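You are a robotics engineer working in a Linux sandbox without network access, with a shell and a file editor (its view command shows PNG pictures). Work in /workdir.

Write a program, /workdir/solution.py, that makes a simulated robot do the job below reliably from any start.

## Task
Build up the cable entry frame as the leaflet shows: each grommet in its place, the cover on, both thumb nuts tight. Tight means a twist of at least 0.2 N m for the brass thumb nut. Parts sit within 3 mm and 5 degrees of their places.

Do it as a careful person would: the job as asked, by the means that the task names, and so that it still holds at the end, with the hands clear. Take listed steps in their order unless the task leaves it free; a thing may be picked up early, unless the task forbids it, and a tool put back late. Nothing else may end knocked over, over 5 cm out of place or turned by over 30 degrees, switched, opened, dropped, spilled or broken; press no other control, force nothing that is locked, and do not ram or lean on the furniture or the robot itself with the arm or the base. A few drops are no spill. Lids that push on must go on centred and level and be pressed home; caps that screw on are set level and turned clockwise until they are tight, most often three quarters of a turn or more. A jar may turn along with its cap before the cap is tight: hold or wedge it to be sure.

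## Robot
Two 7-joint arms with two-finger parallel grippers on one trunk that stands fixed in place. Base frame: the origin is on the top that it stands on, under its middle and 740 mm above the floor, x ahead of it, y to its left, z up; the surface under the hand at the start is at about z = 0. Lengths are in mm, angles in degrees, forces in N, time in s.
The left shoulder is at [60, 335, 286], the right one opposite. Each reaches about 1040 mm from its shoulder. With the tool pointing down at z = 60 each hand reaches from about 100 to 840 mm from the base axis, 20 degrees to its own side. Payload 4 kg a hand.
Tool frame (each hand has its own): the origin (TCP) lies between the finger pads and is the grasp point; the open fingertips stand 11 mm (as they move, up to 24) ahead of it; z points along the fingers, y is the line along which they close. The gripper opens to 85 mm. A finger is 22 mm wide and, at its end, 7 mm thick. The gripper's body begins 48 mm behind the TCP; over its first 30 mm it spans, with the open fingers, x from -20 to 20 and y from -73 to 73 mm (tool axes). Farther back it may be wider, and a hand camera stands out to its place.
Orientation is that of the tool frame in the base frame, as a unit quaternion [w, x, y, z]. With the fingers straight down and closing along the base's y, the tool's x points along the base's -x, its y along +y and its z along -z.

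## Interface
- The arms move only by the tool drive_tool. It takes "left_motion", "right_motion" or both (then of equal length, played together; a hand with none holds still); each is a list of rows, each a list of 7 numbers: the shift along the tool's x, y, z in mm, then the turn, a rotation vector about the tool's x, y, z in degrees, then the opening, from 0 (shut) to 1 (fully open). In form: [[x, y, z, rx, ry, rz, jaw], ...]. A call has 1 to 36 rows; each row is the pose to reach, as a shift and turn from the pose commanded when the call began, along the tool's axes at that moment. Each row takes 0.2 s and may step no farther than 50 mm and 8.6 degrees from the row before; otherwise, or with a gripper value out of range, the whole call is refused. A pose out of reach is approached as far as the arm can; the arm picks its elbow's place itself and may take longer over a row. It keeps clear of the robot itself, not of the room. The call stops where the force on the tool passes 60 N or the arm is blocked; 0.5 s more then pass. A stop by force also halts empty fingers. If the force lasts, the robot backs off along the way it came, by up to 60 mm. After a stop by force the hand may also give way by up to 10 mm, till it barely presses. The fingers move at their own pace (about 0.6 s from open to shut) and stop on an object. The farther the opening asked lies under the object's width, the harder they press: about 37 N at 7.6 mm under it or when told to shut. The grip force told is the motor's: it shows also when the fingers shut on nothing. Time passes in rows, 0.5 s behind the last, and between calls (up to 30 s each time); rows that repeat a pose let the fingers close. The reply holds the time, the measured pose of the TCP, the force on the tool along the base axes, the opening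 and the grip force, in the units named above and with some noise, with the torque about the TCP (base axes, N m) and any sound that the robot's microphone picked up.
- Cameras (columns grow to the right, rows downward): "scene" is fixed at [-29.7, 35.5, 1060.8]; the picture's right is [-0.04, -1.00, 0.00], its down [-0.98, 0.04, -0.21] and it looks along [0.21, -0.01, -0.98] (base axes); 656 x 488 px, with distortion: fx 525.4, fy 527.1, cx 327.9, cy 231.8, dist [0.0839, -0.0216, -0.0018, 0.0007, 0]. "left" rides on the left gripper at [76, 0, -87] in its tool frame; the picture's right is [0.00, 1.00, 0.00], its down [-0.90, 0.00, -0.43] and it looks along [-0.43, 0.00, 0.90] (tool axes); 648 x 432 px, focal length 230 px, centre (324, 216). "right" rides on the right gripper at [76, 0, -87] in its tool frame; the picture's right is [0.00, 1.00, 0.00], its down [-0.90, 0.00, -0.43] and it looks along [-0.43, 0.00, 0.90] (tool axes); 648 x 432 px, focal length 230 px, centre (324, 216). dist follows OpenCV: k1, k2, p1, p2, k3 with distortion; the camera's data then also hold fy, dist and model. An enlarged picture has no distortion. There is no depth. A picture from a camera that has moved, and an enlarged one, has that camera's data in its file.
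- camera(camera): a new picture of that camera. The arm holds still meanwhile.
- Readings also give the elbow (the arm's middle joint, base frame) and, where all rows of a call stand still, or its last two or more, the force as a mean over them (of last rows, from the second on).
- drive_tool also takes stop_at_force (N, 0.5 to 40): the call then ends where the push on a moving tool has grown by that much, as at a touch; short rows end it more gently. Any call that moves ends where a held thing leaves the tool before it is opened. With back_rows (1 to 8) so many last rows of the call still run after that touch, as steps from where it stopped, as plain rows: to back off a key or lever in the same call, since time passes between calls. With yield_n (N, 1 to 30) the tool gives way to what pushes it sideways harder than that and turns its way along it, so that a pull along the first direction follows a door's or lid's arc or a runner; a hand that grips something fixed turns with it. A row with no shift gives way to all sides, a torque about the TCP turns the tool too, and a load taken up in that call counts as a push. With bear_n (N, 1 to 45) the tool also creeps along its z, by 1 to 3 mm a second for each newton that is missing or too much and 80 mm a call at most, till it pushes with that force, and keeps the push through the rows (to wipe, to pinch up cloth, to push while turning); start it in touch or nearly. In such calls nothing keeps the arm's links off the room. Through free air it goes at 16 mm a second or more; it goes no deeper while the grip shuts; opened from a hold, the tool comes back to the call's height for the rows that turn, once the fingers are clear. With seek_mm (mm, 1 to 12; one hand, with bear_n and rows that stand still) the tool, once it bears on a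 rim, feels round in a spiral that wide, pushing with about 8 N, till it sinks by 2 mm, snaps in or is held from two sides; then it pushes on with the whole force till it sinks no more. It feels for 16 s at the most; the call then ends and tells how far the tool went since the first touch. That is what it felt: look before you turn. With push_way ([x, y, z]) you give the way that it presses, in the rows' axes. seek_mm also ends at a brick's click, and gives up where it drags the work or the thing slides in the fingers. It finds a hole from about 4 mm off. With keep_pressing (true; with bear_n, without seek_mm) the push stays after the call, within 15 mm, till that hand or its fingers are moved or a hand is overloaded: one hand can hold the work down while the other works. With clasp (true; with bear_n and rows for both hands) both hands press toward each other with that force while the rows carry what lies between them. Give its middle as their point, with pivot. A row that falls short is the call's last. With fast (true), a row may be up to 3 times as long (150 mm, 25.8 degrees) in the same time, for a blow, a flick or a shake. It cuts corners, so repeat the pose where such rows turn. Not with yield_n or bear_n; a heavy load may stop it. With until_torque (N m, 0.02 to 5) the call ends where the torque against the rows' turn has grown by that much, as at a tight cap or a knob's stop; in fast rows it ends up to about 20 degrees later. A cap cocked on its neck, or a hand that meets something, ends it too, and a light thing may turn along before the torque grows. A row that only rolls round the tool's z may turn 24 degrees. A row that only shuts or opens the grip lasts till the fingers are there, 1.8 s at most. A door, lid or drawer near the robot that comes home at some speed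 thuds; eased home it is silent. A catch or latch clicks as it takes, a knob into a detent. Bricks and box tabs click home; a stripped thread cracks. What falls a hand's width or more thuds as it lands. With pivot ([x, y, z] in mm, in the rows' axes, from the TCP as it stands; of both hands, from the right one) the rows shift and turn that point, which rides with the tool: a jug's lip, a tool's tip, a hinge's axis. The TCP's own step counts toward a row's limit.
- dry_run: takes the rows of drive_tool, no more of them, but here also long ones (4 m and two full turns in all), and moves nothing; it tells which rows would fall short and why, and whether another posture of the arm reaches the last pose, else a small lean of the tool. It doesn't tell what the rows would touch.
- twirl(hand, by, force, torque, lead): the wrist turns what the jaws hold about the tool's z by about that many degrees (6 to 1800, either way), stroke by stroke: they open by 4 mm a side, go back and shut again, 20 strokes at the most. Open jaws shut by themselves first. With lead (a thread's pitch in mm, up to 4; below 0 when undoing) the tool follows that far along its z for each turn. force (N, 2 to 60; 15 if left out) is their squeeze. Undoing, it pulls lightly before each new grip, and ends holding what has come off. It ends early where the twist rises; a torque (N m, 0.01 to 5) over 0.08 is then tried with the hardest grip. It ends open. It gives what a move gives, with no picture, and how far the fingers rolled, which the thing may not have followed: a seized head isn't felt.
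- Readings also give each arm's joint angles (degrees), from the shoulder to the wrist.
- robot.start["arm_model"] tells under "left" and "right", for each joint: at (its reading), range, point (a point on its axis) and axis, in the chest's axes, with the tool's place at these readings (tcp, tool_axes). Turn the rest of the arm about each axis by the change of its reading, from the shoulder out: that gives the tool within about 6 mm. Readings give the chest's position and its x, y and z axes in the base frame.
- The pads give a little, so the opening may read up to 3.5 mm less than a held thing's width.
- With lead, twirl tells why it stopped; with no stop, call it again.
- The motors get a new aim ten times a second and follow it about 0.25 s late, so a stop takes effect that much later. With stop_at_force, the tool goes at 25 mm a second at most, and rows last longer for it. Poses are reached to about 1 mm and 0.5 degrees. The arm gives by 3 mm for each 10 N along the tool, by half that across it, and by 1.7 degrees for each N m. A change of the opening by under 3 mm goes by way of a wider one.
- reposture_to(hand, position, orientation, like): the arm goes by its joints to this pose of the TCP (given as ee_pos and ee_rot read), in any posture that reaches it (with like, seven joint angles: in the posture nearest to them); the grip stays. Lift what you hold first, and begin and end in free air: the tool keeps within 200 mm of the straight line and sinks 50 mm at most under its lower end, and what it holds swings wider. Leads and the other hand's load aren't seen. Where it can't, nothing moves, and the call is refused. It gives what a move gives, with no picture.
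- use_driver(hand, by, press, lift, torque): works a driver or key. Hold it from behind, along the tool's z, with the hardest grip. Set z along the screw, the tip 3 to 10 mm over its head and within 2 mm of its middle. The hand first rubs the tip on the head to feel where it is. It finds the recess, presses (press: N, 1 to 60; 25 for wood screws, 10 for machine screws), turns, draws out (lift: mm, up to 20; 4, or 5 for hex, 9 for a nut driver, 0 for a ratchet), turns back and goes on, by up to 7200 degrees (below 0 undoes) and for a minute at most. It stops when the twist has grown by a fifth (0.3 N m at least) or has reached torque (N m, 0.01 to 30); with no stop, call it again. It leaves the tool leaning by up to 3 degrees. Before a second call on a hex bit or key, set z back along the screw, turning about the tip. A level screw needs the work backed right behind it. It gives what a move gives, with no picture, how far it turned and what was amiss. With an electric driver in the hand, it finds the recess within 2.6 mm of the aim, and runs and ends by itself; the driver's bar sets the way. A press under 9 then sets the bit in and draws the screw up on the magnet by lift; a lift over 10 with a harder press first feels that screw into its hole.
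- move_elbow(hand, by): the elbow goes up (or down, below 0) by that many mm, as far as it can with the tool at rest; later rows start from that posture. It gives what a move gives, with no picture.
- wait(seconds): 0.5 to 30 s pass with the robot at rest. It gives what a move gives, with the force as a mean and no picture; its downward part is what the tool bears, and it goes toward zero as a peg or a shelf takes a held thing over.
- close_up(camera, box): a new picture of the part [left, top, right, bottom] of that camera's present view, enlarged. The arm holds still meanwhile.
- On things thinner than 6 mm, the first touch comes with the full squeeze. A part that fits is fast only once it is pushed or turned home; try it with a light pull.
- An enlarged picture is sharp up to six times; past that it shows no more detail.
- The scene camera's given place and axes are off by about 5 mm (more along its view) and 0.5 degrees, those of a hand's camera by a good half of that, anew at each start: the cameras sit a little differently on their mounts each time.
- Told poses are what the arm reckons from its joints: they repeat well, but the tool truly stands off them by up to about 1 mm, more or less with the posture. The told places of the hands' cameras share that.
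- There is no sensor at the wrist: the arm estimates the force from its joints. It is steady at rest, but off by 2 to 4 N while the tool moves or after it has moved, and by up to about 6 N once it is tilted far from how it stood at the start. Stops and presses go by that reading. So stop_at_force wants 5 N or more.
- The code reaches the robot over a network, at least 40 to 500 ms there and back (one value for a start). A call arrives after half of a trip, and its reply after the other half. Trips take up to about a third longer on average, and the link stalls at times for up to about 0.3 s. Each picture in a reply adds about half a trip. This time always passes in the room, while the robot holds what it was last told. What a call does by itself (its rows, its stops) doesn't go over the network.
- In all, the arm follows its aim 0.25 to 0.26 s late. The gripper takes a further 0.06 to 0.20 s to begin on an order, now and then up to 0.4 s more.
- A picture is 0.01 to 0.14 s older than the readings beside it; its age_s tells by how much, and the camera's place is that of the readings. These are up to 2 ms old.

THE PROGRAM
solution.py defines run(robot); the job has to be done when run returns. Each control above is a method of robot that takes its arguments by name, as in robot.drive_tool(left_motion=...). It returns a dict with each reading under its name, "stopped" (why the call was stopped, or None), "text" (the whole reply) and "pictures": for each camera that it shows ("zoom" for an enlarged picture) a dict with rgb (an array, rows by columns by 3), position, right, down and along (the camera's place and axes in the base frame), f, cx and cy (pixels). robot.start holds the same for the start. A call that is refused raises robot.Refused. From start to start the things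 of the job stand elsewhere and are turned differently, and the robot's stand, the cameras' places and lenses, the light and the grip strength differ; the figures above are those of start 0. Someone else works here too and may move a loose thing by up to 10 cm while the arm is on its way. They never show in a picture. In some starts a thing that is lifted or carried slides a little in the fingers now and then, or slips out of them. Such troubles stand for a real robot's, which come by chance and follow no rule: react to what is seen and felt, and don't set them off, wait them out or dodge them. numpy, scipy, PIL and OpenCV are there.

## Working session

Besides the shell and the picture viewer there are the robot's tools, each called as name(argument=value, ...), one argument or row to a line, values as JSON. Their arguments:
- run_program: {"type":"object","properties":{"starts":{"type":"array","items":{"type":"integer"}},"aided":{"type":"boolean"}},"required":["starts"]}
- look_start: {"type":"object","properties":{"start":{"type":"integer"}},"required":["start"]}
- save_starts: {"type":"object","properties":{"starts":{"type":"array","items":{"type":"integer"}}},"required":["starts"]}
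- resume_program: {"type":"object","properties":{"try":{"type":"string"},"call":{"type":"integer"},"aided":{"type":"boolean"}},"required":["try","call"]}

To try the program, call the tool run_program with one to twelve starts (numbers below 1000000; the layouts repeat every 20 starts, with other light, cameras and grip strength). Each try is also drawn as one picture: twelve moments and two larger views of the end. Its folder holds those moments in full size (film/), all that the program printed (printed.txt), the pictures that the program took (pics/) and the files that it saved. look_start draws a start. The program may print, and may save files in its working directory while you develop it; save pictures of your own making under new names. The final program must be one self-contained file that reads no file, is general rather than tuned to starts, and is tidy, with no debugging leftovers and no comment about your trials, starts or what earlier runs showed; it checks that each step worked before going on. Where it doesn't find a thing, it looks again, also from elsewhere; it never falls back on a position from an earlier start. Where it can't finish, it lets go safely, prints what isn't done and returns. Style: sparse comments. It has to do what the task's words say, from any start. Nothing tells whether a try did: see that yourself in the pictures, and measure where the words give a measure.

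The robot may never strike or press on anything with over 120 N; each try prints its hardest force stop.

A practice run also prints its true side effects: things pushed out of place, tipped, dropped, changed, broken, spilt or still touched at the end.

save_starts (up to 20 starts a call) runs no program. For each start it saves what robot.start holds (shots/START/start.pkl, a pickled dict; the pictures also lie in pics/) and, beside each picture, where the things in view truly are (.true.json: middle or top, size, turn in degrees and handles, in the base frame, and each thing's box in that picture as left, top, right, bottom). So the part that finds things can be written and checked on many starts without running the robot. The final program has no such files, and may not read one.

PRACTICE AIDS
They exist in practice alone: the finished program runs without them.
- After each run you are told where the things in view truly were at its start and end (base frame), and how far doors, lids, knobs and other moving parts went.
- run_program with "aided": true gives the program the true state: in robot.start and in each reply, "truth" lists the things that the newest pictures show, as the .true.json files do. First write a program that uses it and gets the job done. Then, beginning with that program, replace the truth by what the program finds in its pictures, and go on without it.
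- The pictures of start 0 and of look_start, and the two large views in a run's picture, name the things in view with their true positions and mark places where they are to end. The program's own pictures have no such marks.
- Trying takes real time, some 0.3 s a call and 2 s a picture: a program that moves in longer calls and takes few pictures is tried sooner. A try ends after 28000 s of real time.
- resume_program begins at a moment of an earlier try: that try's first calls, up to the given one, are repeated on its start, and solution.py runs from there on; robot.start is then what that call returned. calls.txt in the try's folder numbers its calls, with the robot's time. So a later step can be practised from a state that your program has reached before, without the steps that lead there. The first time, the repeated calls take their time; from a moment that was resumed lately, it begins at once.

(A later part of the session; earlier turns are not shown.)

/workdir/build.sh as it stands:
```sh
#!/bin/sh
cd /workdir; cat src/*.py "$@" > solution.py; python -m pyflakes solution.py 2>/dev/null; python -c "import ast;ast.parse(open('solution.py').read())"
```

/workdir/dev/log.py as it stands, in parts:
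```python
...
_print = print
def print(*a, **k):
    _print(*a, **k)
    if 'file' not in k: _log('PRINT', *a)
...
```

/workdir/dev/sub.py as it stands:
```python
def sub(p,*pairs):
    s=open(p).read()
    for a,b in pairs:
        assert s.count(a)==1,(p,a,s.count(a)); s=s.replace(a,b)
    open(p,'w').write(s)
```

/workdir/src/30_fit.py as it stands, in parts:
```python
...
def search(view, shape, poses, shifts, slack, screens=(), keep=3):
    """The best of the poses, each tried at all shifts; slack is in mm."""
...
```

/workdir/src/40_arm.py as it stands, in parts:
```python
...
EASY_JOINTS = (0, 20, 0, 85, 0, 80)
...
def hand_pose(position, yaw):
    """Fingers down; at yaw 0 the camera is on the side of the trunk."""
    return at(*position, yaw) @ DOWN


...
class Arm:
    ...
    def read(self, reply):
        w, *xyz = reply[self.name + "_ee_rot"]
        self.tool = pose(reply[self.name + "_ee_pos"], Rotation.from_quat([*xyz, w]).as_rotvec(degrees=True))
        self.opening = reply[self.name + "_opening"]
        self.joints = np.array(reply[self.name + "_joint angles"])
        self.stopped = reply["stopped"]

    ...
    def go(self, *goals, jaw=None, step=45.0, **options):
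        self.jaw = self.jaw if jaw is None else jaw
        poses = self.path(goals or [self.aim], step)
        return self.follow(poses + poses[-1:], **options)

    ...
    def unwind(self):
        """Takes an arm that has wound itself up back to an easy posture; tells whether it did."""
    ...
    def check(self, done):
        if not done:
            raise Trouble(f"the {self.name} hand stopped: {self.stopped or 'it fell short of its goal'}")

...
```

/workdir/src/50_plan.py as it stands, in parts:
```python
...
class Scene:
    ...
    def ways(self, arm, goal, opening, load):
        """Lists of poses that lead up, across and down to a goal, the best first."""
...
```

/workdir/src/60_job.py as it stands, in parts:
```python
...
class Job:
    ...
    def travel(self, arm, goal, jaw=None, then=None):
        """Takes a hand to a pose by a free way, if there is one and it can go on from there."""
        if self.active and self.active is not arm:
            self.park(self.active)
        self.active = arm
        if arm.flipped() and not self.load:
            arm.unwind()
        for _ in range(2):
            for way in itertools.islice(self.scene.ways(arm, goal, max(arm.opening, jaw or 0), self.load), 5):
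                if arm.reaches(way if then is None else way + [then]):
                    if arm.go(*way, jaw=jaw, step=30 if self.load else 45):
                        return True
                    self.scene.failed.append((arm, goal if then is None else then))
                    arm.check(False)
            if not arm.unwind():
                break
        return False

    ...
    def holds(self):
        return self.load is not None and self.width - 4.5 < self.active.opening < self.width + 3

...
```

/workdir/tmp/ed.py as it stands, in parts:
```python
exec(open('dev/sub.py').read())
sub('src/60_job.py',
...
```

View /workdir/runs/031_start148/film.png

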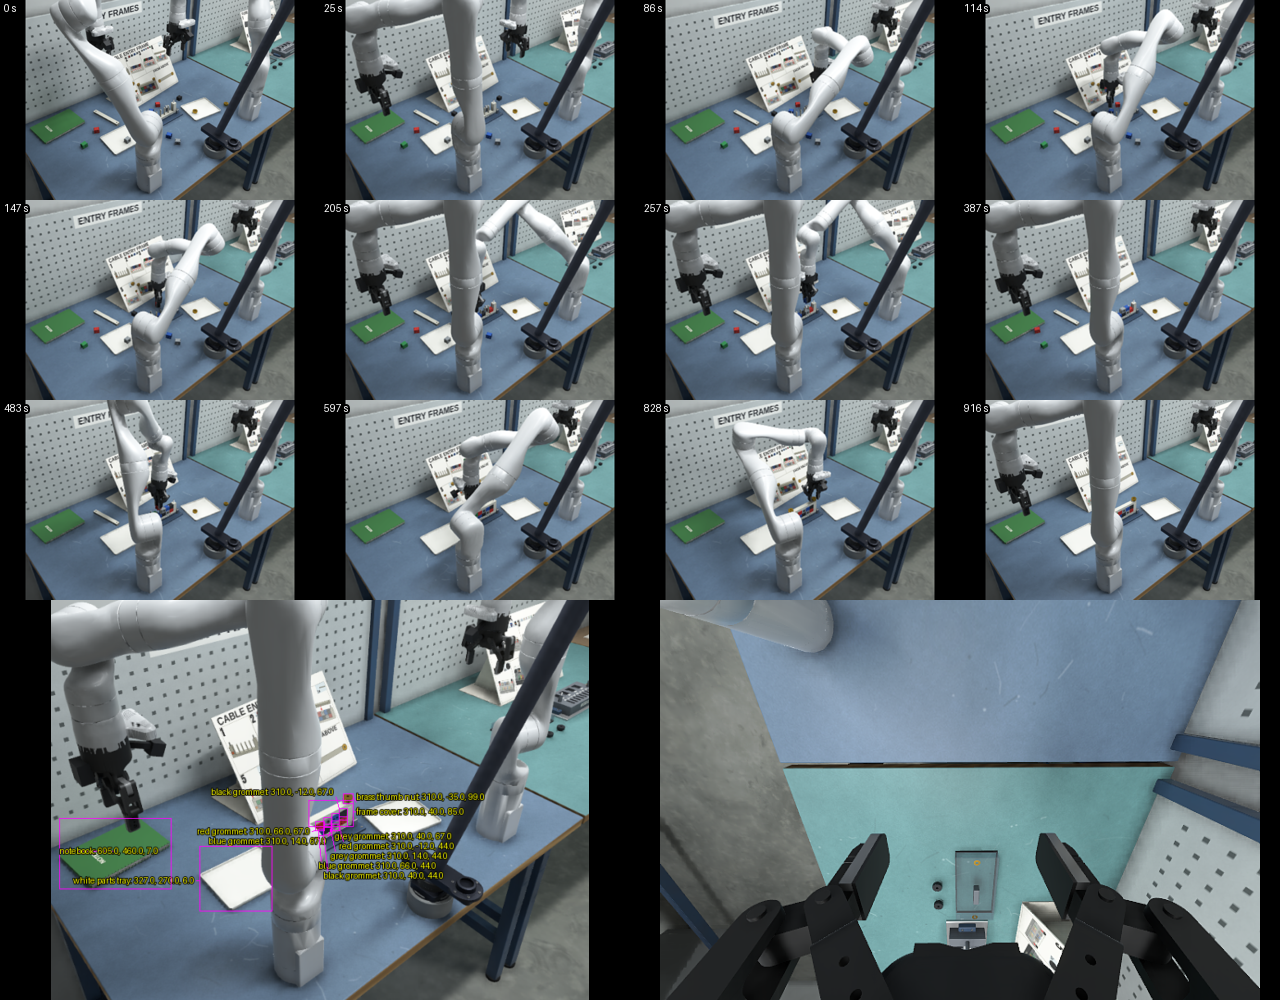

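```bash
cd /workdir && cat > solution.py <<'E'
import numpy as np
def run(robot):
    print(robot.start["text"])
    print(robot.start["arm_model"]["left"]["range"])
    r = robot.wait(seconds=1)
    print(r["text"])
E
ls runs/031_start148/pics | tail -12; grep -n "reposture\|twirl" runs/031_start151/calls.txt | head -20; sed -n 300,332p runs/031_start153/calls.txt | awk '{printf "%s:%s:%s  ", $1,$2,$4} END {print ""}'
```

```text
316_zoom.json
316_zoom.png
326_zoom.json
326_zoom.png
392_zoom.json
392_zoom.png
395_zoom.json
395_zoom.png
403_zoom.json
403_zoom.png
467_zoom.json
467_zoom.png
264:264 441.7 s reposture_to
373:373 685.4 s twirl
379:379 707.3 s twirl
445:445 871.7 s twirl
451:451 887.3 s twirl
457:457 906.7 s twirl
300:550.6:drive_tool  301:554.7:drive_tool  302:555.8:drive_tool  303:557.3:drive_tool  304:561.0:drive_tool  305:573.6:twirl  306:575.2:drive_tool  307:578.8:drive_tool  308:579.9:drive_tool  309:581.5:drive_tool  310:582.7:drive_tool  311:595.3:twirl  312:596.7:drive_tool  313:598.0:drive_tool  314:598.2:close_up  315:599.2:dry_run  316:602.4:drive_tool  317:602.6:close_up  318:613.5:drive_tool  319:615.1:drive_tool  320:615.4:dry_run  321:618.8:drive_tool  322:622.1:drive_tool  323:622.3:close_up  324:622.7:close_up  325:623.1:dry_run  326:626.1:drive_tool  327:626.3:close_up  328:626.7:close_up  329:627.1:dry_run  330:628.8:drive_tool  331:629.1:dry_run  332:630.9:drive_tool  
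```

resume_program(
  try="031_start153",
  call=343,
)

```text
start 153: the program ran to its end; ended at 672 s after 1 calls; force stops 0; side effects: none; picture: runs/033_start153/film.png
truly, at the start (base frame, mm): grey grommet middle [370.0, -117.0, 16.0], turned -1.0 degrees; blue grommet middle [202.0, 103.0, 12.0], turned 63.0 degrees; black grommet middle [385.0, 261.0, 12.0], turned -110.0 degrees; grey grommet middle [249.0, 300.0, 16.0], turned -161.0 degrees; red grommet middle [200.0, 36.0, 12.0], turned -132.0 degrees; green grommet middle [140.0, 99.0, 12.0], turned -150.0 degrees; red grommet middle [466.0, 303.0, 12.0], turned -122.0 degrees; grey grommet middle [398.0, 147.0, 12.0], turned 66.0 degrees; blue grommet middle [253.0, 153.0, 12.0], turned -40.0 degrees; black grommet middle [161.0, -163.0, 12.0], turned 104.0 degrees; frame cover middle [427.0, 451.0, 7.0], turned 117.0 degrees; brass thumb nut middle [369.0, 71.0, 8.0], turned -99.0 degrees; brass thumb nut middle [440.0, -5.0, 8.0], turned 147.0 degrees; leaflet middle [585.0, 8.0, 133.0], turned -89.0 degrees; white parts tray middle [324.0, -159.0, 6.0], turned -85.0 degrees; white parts tray middle [215.0, 349.0, 6.0], turned -92.0 degrees
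truly, at the end (base frame, mm): grey grommet middle [310.0, 64.0, 44.0], turned -90.0 degrees; blue grommet middle [310.0, 116.0, 44.0], turned 90.0 degrees; black grommet middle [310.0, 90.0, 44.0], turned -90.0 degrees; grey grommet middle [310.0, 90.0, 67.0], turned -90.0 degrees; red grommet middle [310.0, 38.0, 44.0], turned -90.0 degrees; green grommet middle [310.0, 142.0, 67.0], turned -90.0 degrees; red grommet middle [310.0, 116.0, 67.0], turned 90.0 degrees; grey grommet middle [310.0, 142.0, 44.0], turned 90.0 degrees; blue grommet middle [310.0, 64.0, 67.0], turned -90.0 degrees; black grommet middle [310.0, 38.0, 67.0], turned 90.0 degrees; frame cover middle [310.0, 90.0, 85.0], turned 90.0 degrees; brass thumb nut middle [310.0, 165.0, 99.0], turned -31.0 degrees; brass thumb nut middle [463.0, -102.0, 8.0], turned 145.0 degrees; leaflet middle [585.0, 8.0, 133.0], turned -89.0 degrees; white parts tray middle [324.0, -159.0, 6.0], turned -85.0 degrees; clear cover middle [340.0, -840.0, 23.0], turned -90.0 degrees
time_s: 669.8
left_ee_pos: [427.1, 38.8, 330.5]
left_ee_rot: [-0.004, -0.179, 0.984, -0.004]
left_force: [-0.6, -0.7, -2.1]
left_torque: [0.11, -0.08, -0.01]
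left_opening: 39.3
left_grasp_force: 0.0
left_joint angles: [175.3, -45.5, 90.2, 76.6, 45.8, 98.8, 83.9]
left_elbow: [355.9, 342.8, 585.2]
left hand out of reach, approached as far as the arm can: row 1 (row 1: joint 1 at its end (1 is at the shoulder); short by 18.0 mm and 3.0 degrees)
right_ee_pos: [299.8, -520.3, 329.5]
right_ee_rot: [0.0, 0.707, 0.707, 0.0]
right_force: [-0.2, -0.6, 0.4]
right_torque: [0.03, 0.01, -0.01]
right_opening: 85.2
right_grasp_force: 0.0
right_joint angles: [-32.5, -0.3, 6.1, 102.7, 0.1, 77.6, 128.6]
right_elbow: [55.9, -333.9, 707.1]
left joints allow a turn about the tool's z of: [90.0, -260.0]
chest position: [-0.0, 0.1, 285.7]
chest axes: [[1.0, 0.0, 0.0], [0.0, 1.0, 0.0], [0.0, 0.0, 1.0]]
[[-175.0, 175.0], [-126.0, 126.0], [-175.0, 175.0], [2.0, 145.0], [-175.0, 175.0], [-117.0, 117.0], [-175.0, 175.0]]
time_s: 671.5
left_ee_pos: [427.5, 39.1, 331.0]
left_ee_rot: [-0.004, -0.179, 0.984, -0.004]
left_force: [-0.4, -1.2, -2.2]
left_mean force: [-0.59, -1.15, -2.03]
left_torque: [0.14, -0.16, -0.02]
left_opening: 39.3
left_grasp_force: 0.1
left_joint angles: [175.2, -45.5, 90.2, 76.5, 45.8, 98.8, 84.0]
left_elbow: [354.9, 343.0, 584.9]
right_ee_pos: [299.8, -520.2, 329.5]
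right_ee_rot: [0.0, 0.707, 0.707, 0.0]
right_force: [-0.4, -0.3, 0.3]
right_mean force: [-0.38, -0.34, 0.37]
right_torque: [0.0, -0.03, -0.03]
right_opening: 85.2
right_grasp_force: 0.1
right_joint angles: [-32.4, -0.3, 6.1, 102.7, 0.1, 77.6, 128.6]
right_elbow: [55.9, -333.9, 707.1]
chest position: [-0.0, 0.1, 285.7]
chest axes: [[1.0, 0.0, 0.0], [0.0, 1.0, 0.0], [0.0, 0.0, 1.0]]
```

```bash
cd /workdir && cat runs/031_start151/calls.txt | awk '{printf "%s:%s:%s  ", $1,$2,$4} END {print ""}' | sed 's/drive_tool/D/g; s/close_up/L/g; s/dry_run/y/g' | cut -c1-5200; python3 - <<'E'
import cv2, numpy as np, glob
fs=sorted(glob.glob('/workdir/runs/031_start148/pics/*.png'))
print([f.split('/')[-1][:3] for f in fs][-25:])
ims=[cv2.imread(f) for f in fs[-12:]]
ims=[cv2.putText(cv2.resize(i,(432,288)),f.split('/')[-1][:3],(5,20),0,0.7,(0,255,255),2) for i,f in zip(ims,fs[-12:])]
cv2.imwrite('/workdir/tmp/m148.png',np.vstack([np.hstack(ims[k:k+3]) for k in range(0,12,3)]))
E
```

```text
1:0.1:y  2:4.7:D  3:9.2:D  4:10.8:D  5:11.0:L  6:12.7:D  7:12.9:L  8:13.6:y  9:15.4:D  10:15.6:y  11:19.6:D  12:21.1:D  13:21.3:L  14:23.0:D  15:23.2:L  16:23.9:y  17:26.7:D  18:26.9:L  19:27.3:L  20:27.6:y  21:30.5:D  22:30.8:L  23:31.1:L  24:31.4:y  25:33.2:D  26:33.4:y  27:35.4:D  28:35.6:L  29:35.9:L  30:36.3:y  31:39.0:D  32:39.3:L  33:39.6:L  34:68.6:y  35:71.7:D  36:72.0:y  37:75.9:D  38:79.6:D  39:79.8:L  40:80.4:y  41:83.6:D  42:86.5:D  43:86.8:y  44:90.1:D  45:90.3:L  46:90.9:y  47:95.8:D  48:96.0:L  49:97.0:y  50:98.2:D  51:100.5:D  52:102.1:D  53:103.7:D  54:103.9:y  55:107.7:D  56:107.9:L  57:109.8:D  58:111.1:D  59:114.2:D  60:115.5:D  61:117.0:D  62:117.3:L  63:117.9:y  64:121.0:D  65:121.3:L  66:122.3:y  67:123.4:D  68:125.7:D  69:127.4:D  70:129.0:D  71:129.2:y  72:132.3:D  73:132.6:L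  74:134.4:D  75:135.8:D  76:138.9:D  77:140.2:D  78:141.8:D  79:142.0:L  80:142.7:y  81:146.7:D  82:146.9:y  83:151.7:D  84:155.6:D  85:155.8:L  86:156.7:y  87:157.8:D  88:160.2:D  89:161.8:D  90:163.3:D  91:163.5:y  92:166.7:D  93:166.9:L  94:168.8:D  95:170.1:D  96:173.1:D  97:174.9:D  98:176.4:D  99:176.6:L  100:177.2:y  101:179.6:D  102:179.8:L  103:180.7:y  104:181.8:D  105:184.1:D  106:185.7:D  107:187.2:D  108:187.4:y  109:190.3:D  110:190.6:L  111:192.5:D  112:193.8:D  113:196.8:D  114:198.6:D  115:200.1:D  116:200.3:L  117:201.3:y  118:204.4:D  119:204.7:L  120:205.8:y  121:206.9:D  122:209.3:D  123:210.8:D  124:212.4:D  125:212.8:L  126:213.4:y  127:215.9:D  128:218.1:D  129:219.8:D  130:221.3:D  131:221.6:y  132:223.2:D  133:223.4:L  134:224.3:y  135:225.4:D  136:227.8:D  137:229.2:D  138:230.7:D  139:230.9:y  140:234.3:D  141:234.5:L  142:236.4:D  143:237.8:D  144:240.8:D  145:242.7:D  146:244.3:D  147:244.5:L  148:245.5:y  149:249.0:D  150:252.2:D  151:252.4:y  152:257.3:D  153:257.5:L  154:258.4:y  155:259.6:D  156:261.9:D  157:263.2:D  158:264.8:D  159:265.1:y  160:268.8:D  161:269.0:L  162:270.9:D  163:272.2:D  164:274.3:D  165:275.6:D  166:277.0:D  167:277.2:L  168:278.5:y  169:281.8:D  170:282.1:L  171:282.9:y  172:284.0:D  173:286.4:D  174:287.7:D  175:289.3:D  176:289.6:y  177:293.7:D  178:294.0:L  179:295.8:D  180:297.1:D  181:299.2:D  182:301.2:D  183:302.5:D  184:302.8:L  185:303.9:y  186:307.5:D  187:307.7:L  188:308.5:y  189:309.7:D  190:312.0:D  191:313.6:D  192:315.1:D  193:315.4:y  194:319.6:D  195:319.8:L  196:321.7:D  197:323.0:D  198:325.3:D  199:326.6:D  200:328.0:D  201:328.2:L  202:329.6:y  203:333.3:D  204:333.6:y  205:338.8:D  206:344.1:D  207:344.3:L  208:345.5:y  209:346.7:D  210:349.0:D  211:350.6:D  212:352.1:D  213:352.3:L  214:353.1:y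  215:355.2:D  216:357.3:D  217:359.3:D  218:360.6:D  219:361.2:y  220:364.9:D  221:365.1:L  222:366.0:y  223:367.1:D  224:369.4:D  225:371.0:D  226:372.5:D  227:372.8:y  228:375.8:D  229:376.0:L  230:377.9:D  231:379.2:D  232:381.3:D  233:383.0:D  234:384.4:D  235:384.6:L  236:385.8:y  237:390.1:D  238:390.3:L  239:391.3:y  240:392.5:D  241:394.8:D  242:396.3:D  243:397.9:D  244:398.1:L  245:399.0:y  246:402.9:D  247:407.5:D  248:413.7:D  249:415.8:D  250:417.1:D  251:418.2:D  252:419.7:D  253:421.3:D  254:421.5:y  255:425.3:D  256:428.8:D  257:429.0:L  258:429.4:L  259:429.7:y  260:433.0:D  261:433.2:L  262:433.5:L  263:435.2:D  264:441.7:reposture_to  265:441.9:y  266:446.3:D  267:446.5:y  268:448.3:D  269:448.5:L  270:448.9:L  271:449.2:y  272:452.0:D  273:452.2:L  274:452.5:L  275:477.8:y  276:481.5:D  277:481.8:L  278:482.7:y  279:483.8:D  280:486.1:D  281:487.7:D  282:489.2:D  283:489.5:y  284:492.4:D  285:492.6:L  286:494.5:D  287:495.8:D  288:497.9:D  289:499.5:D  290:500.8:D  291:501.0:L  292:501.7:y  293:506.4:D  294:506.7:L  295:507.8:y  296:508.9:D  297:511.3:D  298:512.8:D  299:514.3:D  300:514.6:y  301:519.5:D  302:519.8:L  303:522.5:D  304:523.8:D  305:524.9:D  306:527.0:D  307:528.3:D  308:529.9:D  309:530.1:L  310:531.0:y  311:533.5:D  312:533.7:L  313:534.8:y  314:535.9:D  315:538.3:D  316:539.6:D  317:541.1:D  318:541.4:y  319:545.4:D  320:549.3:D  321:549.5:L  322:551.2:D  323:552.5:D  324:553.7:D  325:554.8:D  326:555.9:D  327:557.1:D  328:558.3:D  329:562.5:D  330:566.4:D  331:567.6:D  332:569.3:D  333:573.8:D  334:575.0:D  335:576.3:D  336:581.8:D  337:583.1:D  338:587.3:D  339:588.5:D  340:590.0:D  341:594.7:D  342:596.5:D  343:600.6:D  344:601.8:D  345:603.1:D  346:607.7:D  347:609.9:D  348:614.0:D  349:615.1:D  350:616.3:D  351:617.6:D  352:622.5:D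  353:623.8:D  354:627.9:D  355:629.1:D  356:630.6:D  357:634.9:D  358:637.1:D  359:641.2:D  360:642.4:D  361:643.7:D  362:647.8:D  363:649.6:D  364:653.7:D  365:654.8:D  366:656.2:D  367:660.2:D  368:662.0:D  369:666.1:D  370:667.2:D  371:668.7:D  372:672.7:D  373:685.4:twirl  374:687.0:D  375:690.9:D  376:692.0:D  377:693.4:D  378:694.7:D  379:707.3:twirl  380:708.7:D  381:710.0:D  382:710.2:L  383:711.2:y  384:714.9:D  385:718.4:D  386:718.7:y  387:723.0:D  388:726.9:D  389:727.2:L  390:728.3:y  391:729.5:D  392:731.8:D  393:733.4:D  394:734.9:D  395:735.2:y  396:738.7:D  397:739.0:L  398:740.8:D  399:742.1:D  400:743.4:D  401:747.5:D  402:751.5:D  403:752.6:D  404:754.8:D  405:760.2:D  406:761.3:D  407:762.5:D  408:763.8:D  409:768.1:D  410:770.4:D  411:774.7:D 
['200', '203', '204', '208', '216', '223', '232', '242', '248', '251', '260', '266', '270', '278', '285', '292', '295', '304', '313', '316', '326', '392', '395', '403', '467']
```

View /workdir/tmp/m148.png

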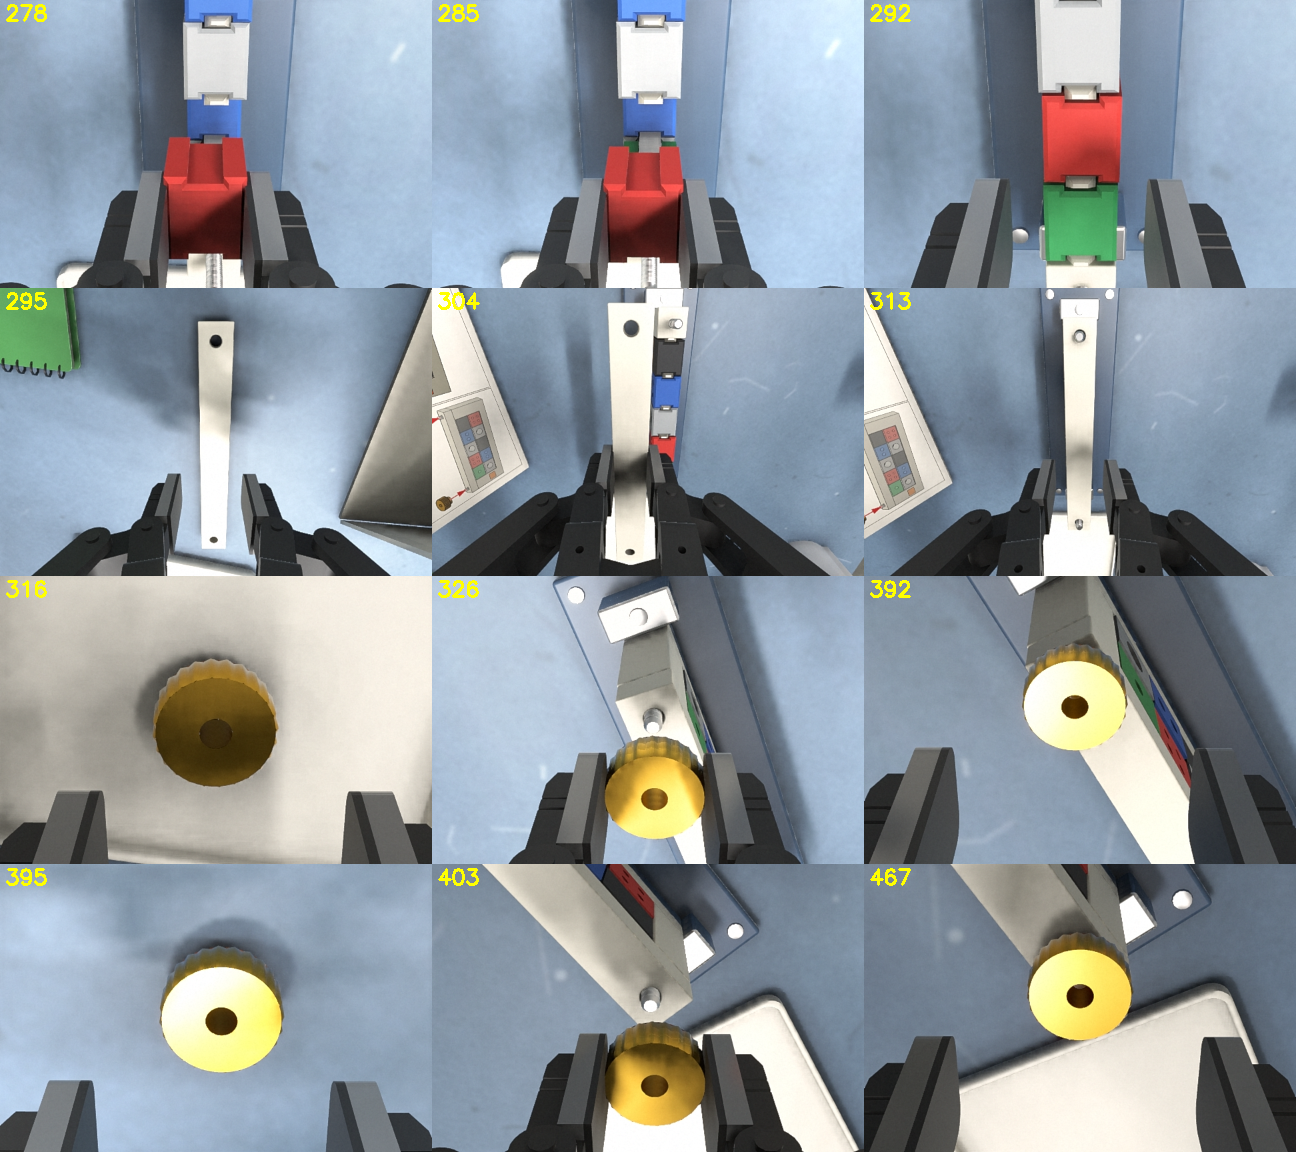

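View /workdir/runs/031_start151/film.png

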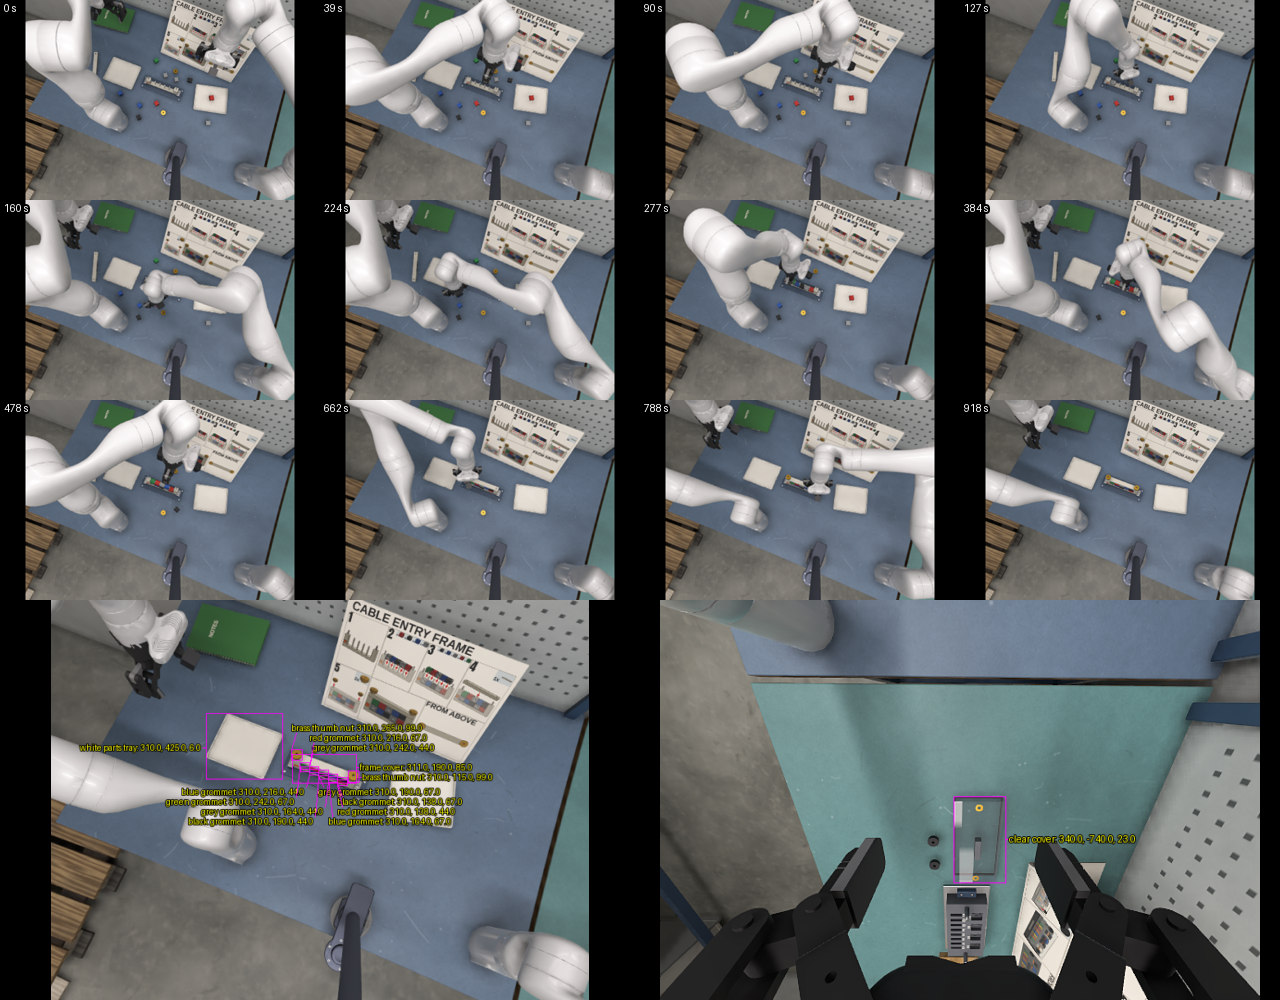

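```bash
cd /workdir && python3 - <<'E'
import glob,re,numpy as np
tot=0
for f in sorted(glob.glob('runs/0[23]*/log.txt')):
    qs=[];
    for l in open(f):
        m=re.search(r'= follow (\w+) .* q\[([-\d, ]+)\]',l)
        if m: qs.append((float(l.split()[0]),m.group(1),[int(v) for v in m.group(2).split(',')]))
    if not qs: continue
    tot+=1
    Q=np.array([q[2] for q in qs])
    near=(np.abs(Q[:,[0,2,4]])>160).any(axis=1)
    br=(np.abs(Q[:,0])>110)
    if near.any() or br.any(): print(f.split('/')[1], len(Q), 'near', near.sum(), 'j1>110', br.sum(), np.abs(Q).max(axis=0), [ (qs[i][0],qs[i][1]) for i in np.flatnonzero(near)[:2]])
print(tot)
E
```

```text
020_start60 325 near 0 j1>110 12 [122  56 156 131  59 103 151] []
020_start62 345 near 1 j1>110 2 [128  69 171 136  72  94 170] [(995.5, 'left')]
020_start63 361 near 1 j1>110 7 [161  76 153 132  67 117 129] [(1103.0, 'left')]
020_start64 685 near 5 j1>110 15 [164  85 158 141  72 107 165] [(286.9, 'left'), (289.2, 'left')]
020_start65 427 near 0 j1>110 10 [112  81 152 131  75 118 161] []
020_start66 386 near 0 j1>110 21 [134  78 157 132  63 108 159] []
021_start67 404 near 0 j1>110 11 [148  88 149 131  88 103 148] []
021_start68 399 near 0 j1>110 3 [124  79 155 139  63 117 140] []
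021_start69 485 near 4 j1>110 27 [158  72 175 133 159 118 161] [(1760.1, 'right'), (2524.5, 'left')]
021_start70 394 near 3 j1>110 10 [176  69 154 141  66 118 171] [(1068.4, 'left'), (1069.8, 'left')]
021_start71 449 near 0 j1>110 40 [159  80 153 139  77 117 152] []
021_start72 386 near 0 j1>110 5 [124  72 142 140  74 115 163] []
021_start73 386 near 0 j1>110 29 [146  81 152 133  71 102 171] []
022_start75 319 near 2 j1>110 16 [126  76 162 136  82 113 163] [(254.1, 'right'), (255.7, 'right')]
022_start76 326 near 0 j1>110 22 [144  80 148 143  69 118 143] []
022_start78 337 near 1 j1>110 3 [131  63 174 143  62 118 143] [(675.7, 'left')]
022_start82 351 near 0 j1>110 14 [114  70 160 139  70  94 166] []
022_start83 901 near 0 j1>110 40 [156  86 158 132  84 110 161] []
022_start86 324 near 0 j1>110 5 [152  74 151 136  70 102 160] []
026_start103 332 near 0 j1>110 15 [124  76 157 132  69 118 130] []
026_start109 329 near 18 j1>110 41 [175  74 152 143  71 104 175] [(361.7, 'left'), (363.9, 'left')]
026_start114 327 near 0 j1>110 3 [111  72 151 143  80 118 160] []
026_start118 332 near 1 j1>110 1 [132  69 176 140  62  89 150] [(708.3, 'left')]
026_start88 325 near 0 j1>110 16 [126  75 154 126  78 103 149] []
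026_start89 310 near 4 j1>110 9 [165  77 152 144  60 118 145] [(344.2, 'left'), (347.3, 'left')]
026_start91 325 near 5 j1>110 99 [165  76 142 140  73 112 156] [(595.3, 'left'), (598.7, 'left')]
026_start92 306 near 5 j1>110 17 [173  67 158 138  71 117 165] [(351.6, 'left'), (354.4, 'left')]
026_start93 294 near 1 j1>110 1 [130  66 173 139  63 107 142] [(922.6, 'left')]
029_start129 290 near 36 j1>110 64 [175  72 170 143  75  97 160] [(313.3, 'left'), (316.0, 'left')]
029_start136 293 near 0 j1>110 14 [114  79 116 144  66 105 128] []
029_start142 361 near 6 j1>110 32 [171  71 157 142  70 113 173] [(166.6, 'left'), (167.8, 'left')]
030_start135 360 near 0 j1>110 11 [131  76 157 136  66 112 167] []
030_start142 346 near 1 j1>110 2 [161  62 137 139  69 108 145] [(458.0, 'left')]
030_start75 345 near 0 j1>110 16 [130  76 160 136  68  96 164] []
030_start83 326 near 0 j1>110 2 [111  69 135 132  77 102 133] []
030_start86 294 near 14 j1>110 35 [150  76 172 136  72 101 166] [(616.0, 'left'), (617.1, 'left')]
030_start91 320 near 9 j1>110 93 [168  81 174 139  89 105 156] [(498.9, 'right'), (501.3, 'right')]
032_start151 324 near 4 j1>110 0 [108  79 173 137  88 103 147] [(477.2, 'right'), (479.4, 'right')]
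53
```

```bash
cd /workdir && python3 - <<'E'
import glob,re,numpy as np
for r in ['030_start91','029_start129','030_start86','029_start142','026_start109','030_start75','029_start136']:
    qs={'left':[],'right':[]}
    for l in open(f'runs/{r}/log.txt'):
        m=re.search(r'= follow (\w+) \d+ \[\[(.*?)\] h([-\d.]+).* q\[([-\d, ]+)\]',l)
        if m: qs[m.group(1)].append((float(l.split()[0]),[round(float(v)) for v in m.group(2).split()],round(float(m.group(3))),[int(v) for v in m.group(4).split(',')]))
    print(r)
    n=0
    for a,Q in qs.items():
        for i in range(1,len(Q)):
            if abs(Q[i][3][0])>110 and abs(Q[i-1][3][0])<=110 and n<3:
                n+=1
                for q in Q[max(0,i-2):i+1]: print('   ',a,*q)
                print()
E
```

```text
030_start91
    left 160.1 [309, 164, 129] 90 [76, 21, 55, 129, -27, 42, 88]
    left 165.9 [301, 520, 330] 90 [78, -45, 62, 104, 39, 99, 73]
    left 296.6 [444, 279, 76] 146 [151, -41, 130, 117, 46, 44, -16]

    left 570.0 [288, 579, 26] -158 [103, -40, 143, 128, 54, 29, -25]
    left 571.8 [288, 578, 71] -158 [96, -35, 135, 126, 45, 36, -17]
    left 577.7 [340, 190, 149] 90 [149, -34, 102, 126, 43, 55, 18]

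029_start129
    left 304.2 [260, 13, 85] 89 [-107, -30, -153, 118, -24, 37, 60]
    left 305.5 [260, 14, 126] 89 [-104, -26, -149, 115, -20, 44, 57]
    left 313.3 [169, 361, 73] -163 [-162, -41, -125, 138, -29, 51, 46]

    left 353.2 [260, 66, 86] 90 [-91, -35, -125, 124, -43, 43, 86]
    left 354.5 [260, 66, 128] 90 [-86, -30, -118, 121, -36, 49, 79]
    left 362.6 [126, 443, 72] -162 [-174, -51, -110, 138, -33, 50, 74]

    left 407.7 [260, 40, 87] 90 [-79, -52, -101, 120, -59, 64, 98]
    left 409.0 [260, 40, 129] 90 [-76, -48, -96, 118, -53, 68, 94]
    left 413.2 [424, 353, 73] 89 [-145, -44, -117, 120, -54, 50, 152]

030_start86
    left 357.6 [396, -44, 76] 59 [-110, -48, -137, 92, -38, 56, 106]
    left 359.3 [395, -44, 67] 59 [-110, -48, -138, 92, -38, 55, 106]
    left 361.4 [395, -44, 32] 59 [-111, -51, -140, 93, -40, 50, 108]

    left 373.6 [260, -12, 86] 90 [-88, -40, -127, 113, -42, 48, 74]
    left 374.7 [259, -12, 128] 90 [-84, -36, -123, 110, -37, 54, 70]
    left 378.5 [365, 300, 74] 89 [-146, -27, -136, 136, -54, 26, 147]

    left 436.3 [259, 115, 120] -114 [-81, -64, -75, 128, -61, 84, -35]
    left 437.4 [259, 115, 120] -115 [-81, -64, -76, 128, -61, 84, -34]
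    left 441.8 [260, 115, 120] -5 [-115, -18, -152, 129, -14, 36, 158]

029_start142
    left 112.4 [310, 116, 129] 90 [74, 22, 44, 124, -23, 42, 75]
    left 116.9 [300, 520, 330] 90 [74, -40, 65, 104, 36, 94, 78]
    left 153.8 [427, 265, 76] -178 [156, -37, 136, 120, 42, 40, -51]

    left 193.2 [372, 507, 56] 145 [107, -48, 118, 124, 62, 48, 7]
    left 194.4 [372, 507, 101] 145 [102, -44, 111, 121, 54, 54, 12]
    left 198.8 [300, 150, 330] 90 [112, -8, 69, 105, 7, 78, 45]

    left 201.9 [300, 450, 330] 90 [86, -45, 55, 109, 36, 99, 56]
    left 204.2 [300, 520, 331] 90 [81, -49, 59, 104, 41, 103, 68]
    left 272.1 [530, 355, 76] 144 [140, -53, 120, 102, 54, 58, -5]

026_start109
    left 353.1 [260, 12, 87] 90 [-106, -30, -152, 117, -24, 38, 60]
    left 354.4 [260, 12, 128] 90 [-102, -26, -148, 115, -20, 45, 56]
    left 361.7 [168, 361, 74] -163 [-161, -42, -124, 138, -29, 52, 46]

    left 399.6 [260, 66, 86] 90 [-91, -35, -124, 124, -44, 43, 86]
    left 400.9 [259, 66, 128] 90 [-86, -30, -118, 122, -36, 49, 80]
    left 408.9 [128, 444, 70] -162 [-173, -65, -113, 128, -29, 64, 68]

    left 452.1 [260, 40, 87] 90 [-89, -37, -124, 121, -44, 46, 83]
    left 453.3 [260, 40, 132] 90 [-84, -33, -118, 118, -37, 52, 77]
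    left 457.2 [422, 352, 74] 89 [-151, -37, -130, 122, -44, 39, 141]

030_start75
    right 223.1 [310, 14, 64] -90 [-108, -39, -148, 109, -30, 41, 67]
    right 224.6 [310, 14, 126] -90 [-104, -33, -143, 105, -25, 51, 63]
    right 228.7 [395, 149, 75] -46 [-112, -53, -151, 72, -26, 62, 98]

    right 247.8 [310, -12, 86] -90 [-103, -37, -138, 111, -34, 45, 74]
    right 249.1 [310, -11, 127] -90 [-100, -33, -134, 109, -30, 51, 70]
    right 253.0 [366, -172, 85] -90 [-124, -32, -137, 122, -34, 38, 101]

029_start136
    right 640.8 [210, -86, 119] 16 [6, 61, -97, 130, 63, 77, 62]
    right 642.2 [210, -85, 119] 16 [6, 61, -97, 129, 63, 77, 61]
    right 647.6 [210, -86, 118] 125 [114, 33, 79, 133, -46, 49, -58]

    right 654.0 [210, -85, 119] 16 [5, 45, -83, 130, 56, 59, 74]
    right 655.4 [210, -85, 119] 16 [5, 45, -83, 130, 56, 59, 74]
    right 660.5 [210, -86, 118] 125 [113, 31, 76, 133, -43, 47, -62]

    right 666.8 [209, -85, 119] 15 [5, 46, -83, 129, 56, 60, 73]
    right 668.0 [209, -85, 119] 15 [5, 46, -83, 129, 56, 60, 73]
    right 672.0 [211, -86, 117] 125 [112, 30, 74, 133, -42, 46, -63]
```

```bash
cd /workdir && python3 - <<'E'
exec(open('dev/sub.py').read())
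import glob
job=glob.glob('src/60_job*')[0]
sub(job,("""            for way in itertools.islice(self.scene.ways(arm, goal, max(arm.opening, jaw or 0), self.load), 5):
                if arm.reaches(way if then is None else way + [then]):
                    if arm.go(*way, jaw=jaw, step=30 if self.load else 45):
                        return True
                    self.scene.failed.append((arm, goal if then is None else then))
                    arm.check(False)
            if not arm.unwind():
""","""            ways = itertools.islice(self.scene.ways(arm, goal, max(arm.opening, jaw or 0), self.load), 5)
            way = next((w for w in ways if arm.reaches(w if then is None else w + [then])), None)
            if way and arm.go(*way, jaw=jaw, step=30 if self.load else 45):
                return True
            if way and arm.stopped:
                if not self.load or self.holds():
                    self.scene.failed.append((arm, goal if then is None else then))
                arm.check(False)
            if not arm.unwind():
"""))
E
cat > dev/probe.py <<'E'
def run(robot):
    job = Job(robot); left = job.arms[0]; job.active = left
    left.home = hand_pose((436.6, 144.3, 355), 0); left.home_joints = np.r_[EASY_JOINTS, 143.9]
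    real = Arm.reaches; n = [0]
    def reaches(self, goals):
        n[0] += 1
        r = real(self, goals); _print('dry', n[0], r)
        return r or n[0] == 1
    Arm.reaches = reaches
    _print(job.travel(left, hand_pose((440, -100, 130), 5), 39), left.joints, left.tool[:3, 3])
    _print(open('log.txt').read()[:3000])
E
./build.sh dev/log.py dev/probe.py; tail -12 solution.py
```

```text
Arm.after = _after
def run(robot):
    job = Job(robot); left = job.arms[0]; job.active = left
    left.home = hand_pose((436.6, 144.3, 355), 0); left.home_joints = np.r_[EASY_JOINTS, 143.9]
    real = Arm.reaches; n = [0]
    def reaches(self, goals):
        n[0] += 1
        r = real(self, goals); _print('dry', n[0], r)
        return r or n[0] == 1
    Arm.reaches = reaches
    _print(job.travel(left, hand_pose((440, -100, 130), 5), 39), left.joints, left.tool[:3, 3])
    _print(open('log.txt').read()[:3000])
```

resume_program(
  try="031_start153",
  call=343,
)

```text
start 153: the program ran to its end; ended at 685 s after 7 calls; force stops 0; side effects: none; picture: runs/034_start153/film.png
truly, at the start (base frame, mm): grey grommet middle [370.0, -117.0, 16.0], turned -1.0 degrees; blue grommet middle [202.0, 103.0, 12.0], turned 63.0 degrees; black grommet middle [385.0, 261.0, 12.0], turned -110.0 degrees; grey grommet middle [249.0, 300.0, 16.0], turned -161.0 degrees; red grommet middle [200.0, 36.0, 12.0], turned -132.0 degrees; green grommet middle [140.0, 99.0, 12.0], turned -150.0 degrees; red grommet middle [466.0, 303.0, 12.0], turned -122.0 degrees; grey grommet middle [398.0, 147.0, 12.0], turned 66.0 degrees; blue grommet middle [253.0, 153.0, 12.0], turned -40.0 degrees; black grommet middle [161.0, -163.0, 12.0], turned 104.0 degrees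; frame cover middle [427.0, 451.0, 7.0], turned 117.0 degrees; brass thumb nut middle [369.0, 71.0, 8.0], turned -99.0 degrees; brass thumb nut middle [440.0, -5.0, 8.0], turned 147.0 degrees; leaflet middle [585.0, 8.0, 133.0], turned -89.0 degrees; white parts tray middle [324.0, -159.0, 6.0], turned -85.0 degrees; white parts tray middle [215.0, 349.0, 6.0], turned -92.0 degrees
truly, at the end (base frame, mm): grey grommet middle [310.0, 64.0, 44.0], turned -90.0 degrees; blue grommet middle [310.0, 116.0, 44.0], turned 90.0 degrees; black grommet middle [310.0, 90.0, 44.0], turned -90.0 degrees; grey grommet middle [310.0, 90.0, 67.0], turned -90.0 degrees; red grommet middle [310.0, 38.0, 44.0], turned -90.0 degrees; green grommet middle [310.0, 142.0, 67.0], turned -90.0 degrees; red grommet middle [310.0, 116.0, 67.0], turned 90.0 degrees; grey grommet middle [310.0, 142.0, 44.0], turned 90.0 degrees; blue grommet middle [310.0, 64.0, 67.0], turned -90.0 degrees; black grommet middle [310.0, 38.0, 67.0], turned 90.0 degrees; frame cover middle [310.0, 90.0, 85.0], turned 90.0 degrees; brass thumb nut middle [310.0, 165.0, 99.0], turned -31.0 degrees; brass thumb nut middle [463.0, -102.0, 8.0], turned 145.0 degrees; leaflet middle [585.0, 8.0, 133.0], turned -89.0 degrees; white parts tray middle [324.0, -159.0, 6.0], turned -85.0 degrees; clear cover middle [340.0, -840.0, 23.0], turned -90.0 degrees
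, 37.9, 331.3]\nleft_ee_rot: [-0.004, -0.179, 0.984, -0.004]\nleft_force: [0.0, -1.0, -1.9]\nleft_torque: [0.2, 0.01, -0.06]\nleft_opening: 39.3\nleft_grasp_force: 0.1\nleft_joint angles: [175.5, -45.6, 90.4, 76.1, 45.9, 98.9, 84.1]\nleft_elbow: [356.0, 341.9, 584.9]\nleft hand out of reach, approached as far as the arm can: row 2 (row 2: joint 1 at its end (1 is at the shoulder); short by 34.0 mm and 4.0 degrees)\nright_ee_pos: [299.8, -520.2, 329.5]\nright_ee_rot: [0.0, 0.707, 0.707, 0.0]\nright_force: [-0.3, -0.3, 0.3]\nright_torque: [0.0, -0.01, -0.04]\nright_opening: 85.2\nright_grasp_force: 0.0\nright_joint angles: [-32.4, -0.3, 6.1, 102.7, 0.1, 77.6, 128.6]\nright_elbow: [55.9, -333.9, 707.1]\nleft joints allow a turn about the tool's z of: [90.0, -260.0]\nchest position: [-0.0, 0.1, 285.7]\nchest axes: [[1.0, 0.0, 0.0], [0.0, 1.0, 0.0], [0.0, 0.0, 1.0]]"
 671.2     0   = follow left 12 [[428.6  37.9 331.3] h20.6 [-0.4  0.5]] err[-11.4 137.9 201.3] F[0.0, -1.0, -1.9] Tz-0.06 o39.3 g0.1 q[176, -46, 90, 76, 46, 99, 84] FAILED  
 672.1     0   SHORT left lag 11.6 [[428.6  37.9 355. ] h20.6 [-0.4  0.5]] [[428.   39.3 343.5] h20.6 [-0.5  0.4]] "time_s: 672.1\nleft_ee_pos: [428.0, 39.3, 343.5]\nleft_ee_rot: [-0.003, -0.179, 0.984, -0.005]\nleft_force: [-0.5, 0.2, -1.6]\nleft_torque: [0.16, -0.03, 0.07]\nleft_opening: 39.3\nleft_grasp_force: 0.1\nleft_joint angles: [175.6, -44.8, 90.0, 74.4, 45.4, 100.5, 84.8]\nleft_elbow: [352.1, 341.0, 589.1]\nleft hand out of reach, approached as far as the arm can: row 1 (row 1: joint 1 at its end (1 is at the shoulder); short by 12.0 mm and 0.0 degrees)\nright_ee_pos: [299.8, -520.2, 329.5]\nright_ee_rot: [0.0, 0.707, 0.707, 0.0]\nright_force: [-1.0, -0.5, 0.4]\nright_torque: [0.0, -0.1, -0.04]\nright_opening: 85.2\nright_grasp_force: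 0.1\nright_joint angles: [-32.4, -0.3, 6.1, 102.7, 0.1, 77.6, 128.6]\nright_elbow: [55.9, -333.9, 707.1]\nleft joints allow a turn about the tool's z of: [90.0, -260.0]\nchest position: [-0.0, 0.1, 285.7]\nchest axes: [[1.0, 0.0, 0.0], [0.0, 1.0, 0.0], [0.0, 0.0, 1.0]]"
 673.1     0   SHORT left lag 7.3 [[428.6  37.9 355. ] h20.6 [-0.4  0.5]] [[429.7  39.7 348. ] h20.6 [-0.9  0.4]] "time_s: 673.1\nleft_ee_pos: [429.7, 39.7, 348.0]\nleft_ee_rot: [-0.002, -0.179, 0.984, -0.008]\nleft_force: [-0.9, 0.2, -2.5]\nleft_torque: [-0.01, -0.12, 0.07]\nleft_opening: 39.3\nleft_grasp_force: 0.0\nleft_joint angles: [175.3, -43.8, 90.9, 73.9, 44.5, 100.0, 85.9]\nleft_elbow: [347.1, 342.0, 593.8]\nlef
```

```bash
cd /workdir && head -c 600 runs/034_start153/printed.txt; echo; cut -c1-220 runs/034_start153/log.txt; tail -8 runs/034_start153/calls.txt; ./build.sh && wc -l solution.py && grep -c "open(\|pickle\|_log" solution.py; awk 'length>120' solution.py | wc -l; diff bak/final_031.py solution.py
```

```text
dry 1 False
dry 2 True
True [ 40.1  45.9 -16.1  72.5  12.9  63.2 117.8] [ 440.7 -100.5  130.3]
 669.8     0   UNREACHED left ([[427.1  38.8 330.5] h20.6 [-0.4  0.5]], [[ 440.  -100.   330.5] h5.0 [ 0. -0.]], [[ 440. -100.  130.] h5.0 [ 0. -0.]]) ['left hand would fall short: row 2, 3, 4, 5, 6, 7, 8, 9, 10, 11 (row 2: joint 1 at its end (1 is at the shoulder); short by 34.0 mm and 4.0 degrees; another posture of the arm reaches the last pose)']
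 671.2     0   SHORT left lag 244.3 [[ 440. -100.  130.] h5.0 [ 0. -0.]] [[428.6  37.9 331.3] h20.6 [-0.4  0.5]] "time_s: 671.2\nleft_ee_pos: [428.6, 37
 669.8     0   UNREACHED left ([[427.1  38.8 330.5] h20.6 [-0.4  0.5]], [[ 440.  -100.   330.5] h5.0 [ 0. -0.]], [[ 440. -100.  130.] h5.0 [ 0. -0.]]) ['left hand would fall short: row 2, 3, 4, 5, 6, 7, 8, 9, 10, 11 (row
 671.2     0   SHORT left lag 244.3 [[ 440. -100.  130.] h5.0 [ 0. -0.]] [[428.6  37.9 331.3] h20.6 [-0.4  0.5]] "time_s: 671.2\nleft_ee_pos: [428.6, 37.9, 331.3]\nleft_ee_rot: [-0.004, -0.179, 0.984, -0.004]\nleft_force
 671.2     0   = follow left 12 [[428.6  37.9 331.3] h20.6 [-0.4  0.5]] err[-11.4 137.9 201.3] F[0.0, -1.0, -1.9] Tz-0.06 o39.3 g0.1 q[176, -46, 90, 76, 46, 99, 84] FAILED  
 672.1     0   SHORT left lag 11.6 [[428.6  37.9 355. ] h20.6 [-0.4  0.5]] [[428.   39.3 343.5] h20.6 [-0.5  0.4]] "time_s: 672.1\nleft_ee_pos: [428.0, 39.3, 343.5]\nleft_ee_rot: [-0.003, -0.179, 0.984, -0.005]\nleft_for
 673.1     0   SHORT left lag 7.3 [[428.6  37.9 355. ] h20.6 [-0.4  0.5]] [[429.7  39.7 348. ] h20.6 [-0.9  0.4]] "time_s: 673.1\nleft_ee_pos: [429.7, 39.7, 348.0]\nleft_ee_rot: [-0.002, -0.179, 0.984, -0.008]\nleft_forc
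 673.1     0   = follow left 2 [[429.7  39.7 348. ] h20.6 [-0.9  0.4]] err[ 1.1  1.8 -7. ] F[-0.9, 0.2, -2.5] Tz0.07 o39.3 g0.0 q[175, -44, 91, 74, 44, 100, 86] FAILED  
 681.1     0   UNWIND left [175.5 -45.6  90.4  76.1  45.9  98.9  84.1] -> [ 14.8  15.7 -15.7  79.8   4.4  85.2 149.7] True [[436.8 144.3 355.1] h-0.1 [0.2 0.1]]
 685.1     0   = follow left 15 [[ 440.7 -100.5  130.3] h4.9 [-0.1  0. ]] err[ 0.7 -0.5  0.3] F[-0.4, -0.5, -0.1] Tz0.16 o39.3 g0.1 q[40, 46, -16, 72, 13, 63, 118]   
343 669.8 s drive_tool
344 670.0 s dry_run
345 671.2 s drive_tool
346 672.1 s drive_tool
347 673.1 s drive_tool
348 681.1 s reposture_to
349 681.4 s dry_run
350 685.1 s drive_tool
1715 solution.py
0
0
1265,1268c1265,1272
<             for way in itertools.islice(self.scene.ways(arm, goal, max(arm.opening, jaw or 0), self.load), 5):
<                 if arm.reaches(way if then is None else way + [then]):
<                     arm.check(arm.go(*way, jaw=jaw, step=30 if self.load else 45))
<                     return True
---
>             ways = itertools.islice(self.scene.ways(arm, goal, max(arm.opening, jaw or 0), self.load), 5)
>             way = next((w for w in ways if arm.reaches(w if then is None else w + [then])), None)
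>             if way and arm.go(*way, jaw=jaw, step=30 if self.load else 45):
>                 return True
>             if way and arm.stopped:
>                 if not self.load or self.holds():
>                     self.scene.failed.append((arm, goal if then is None else then))
>                 arm.check(False)
```

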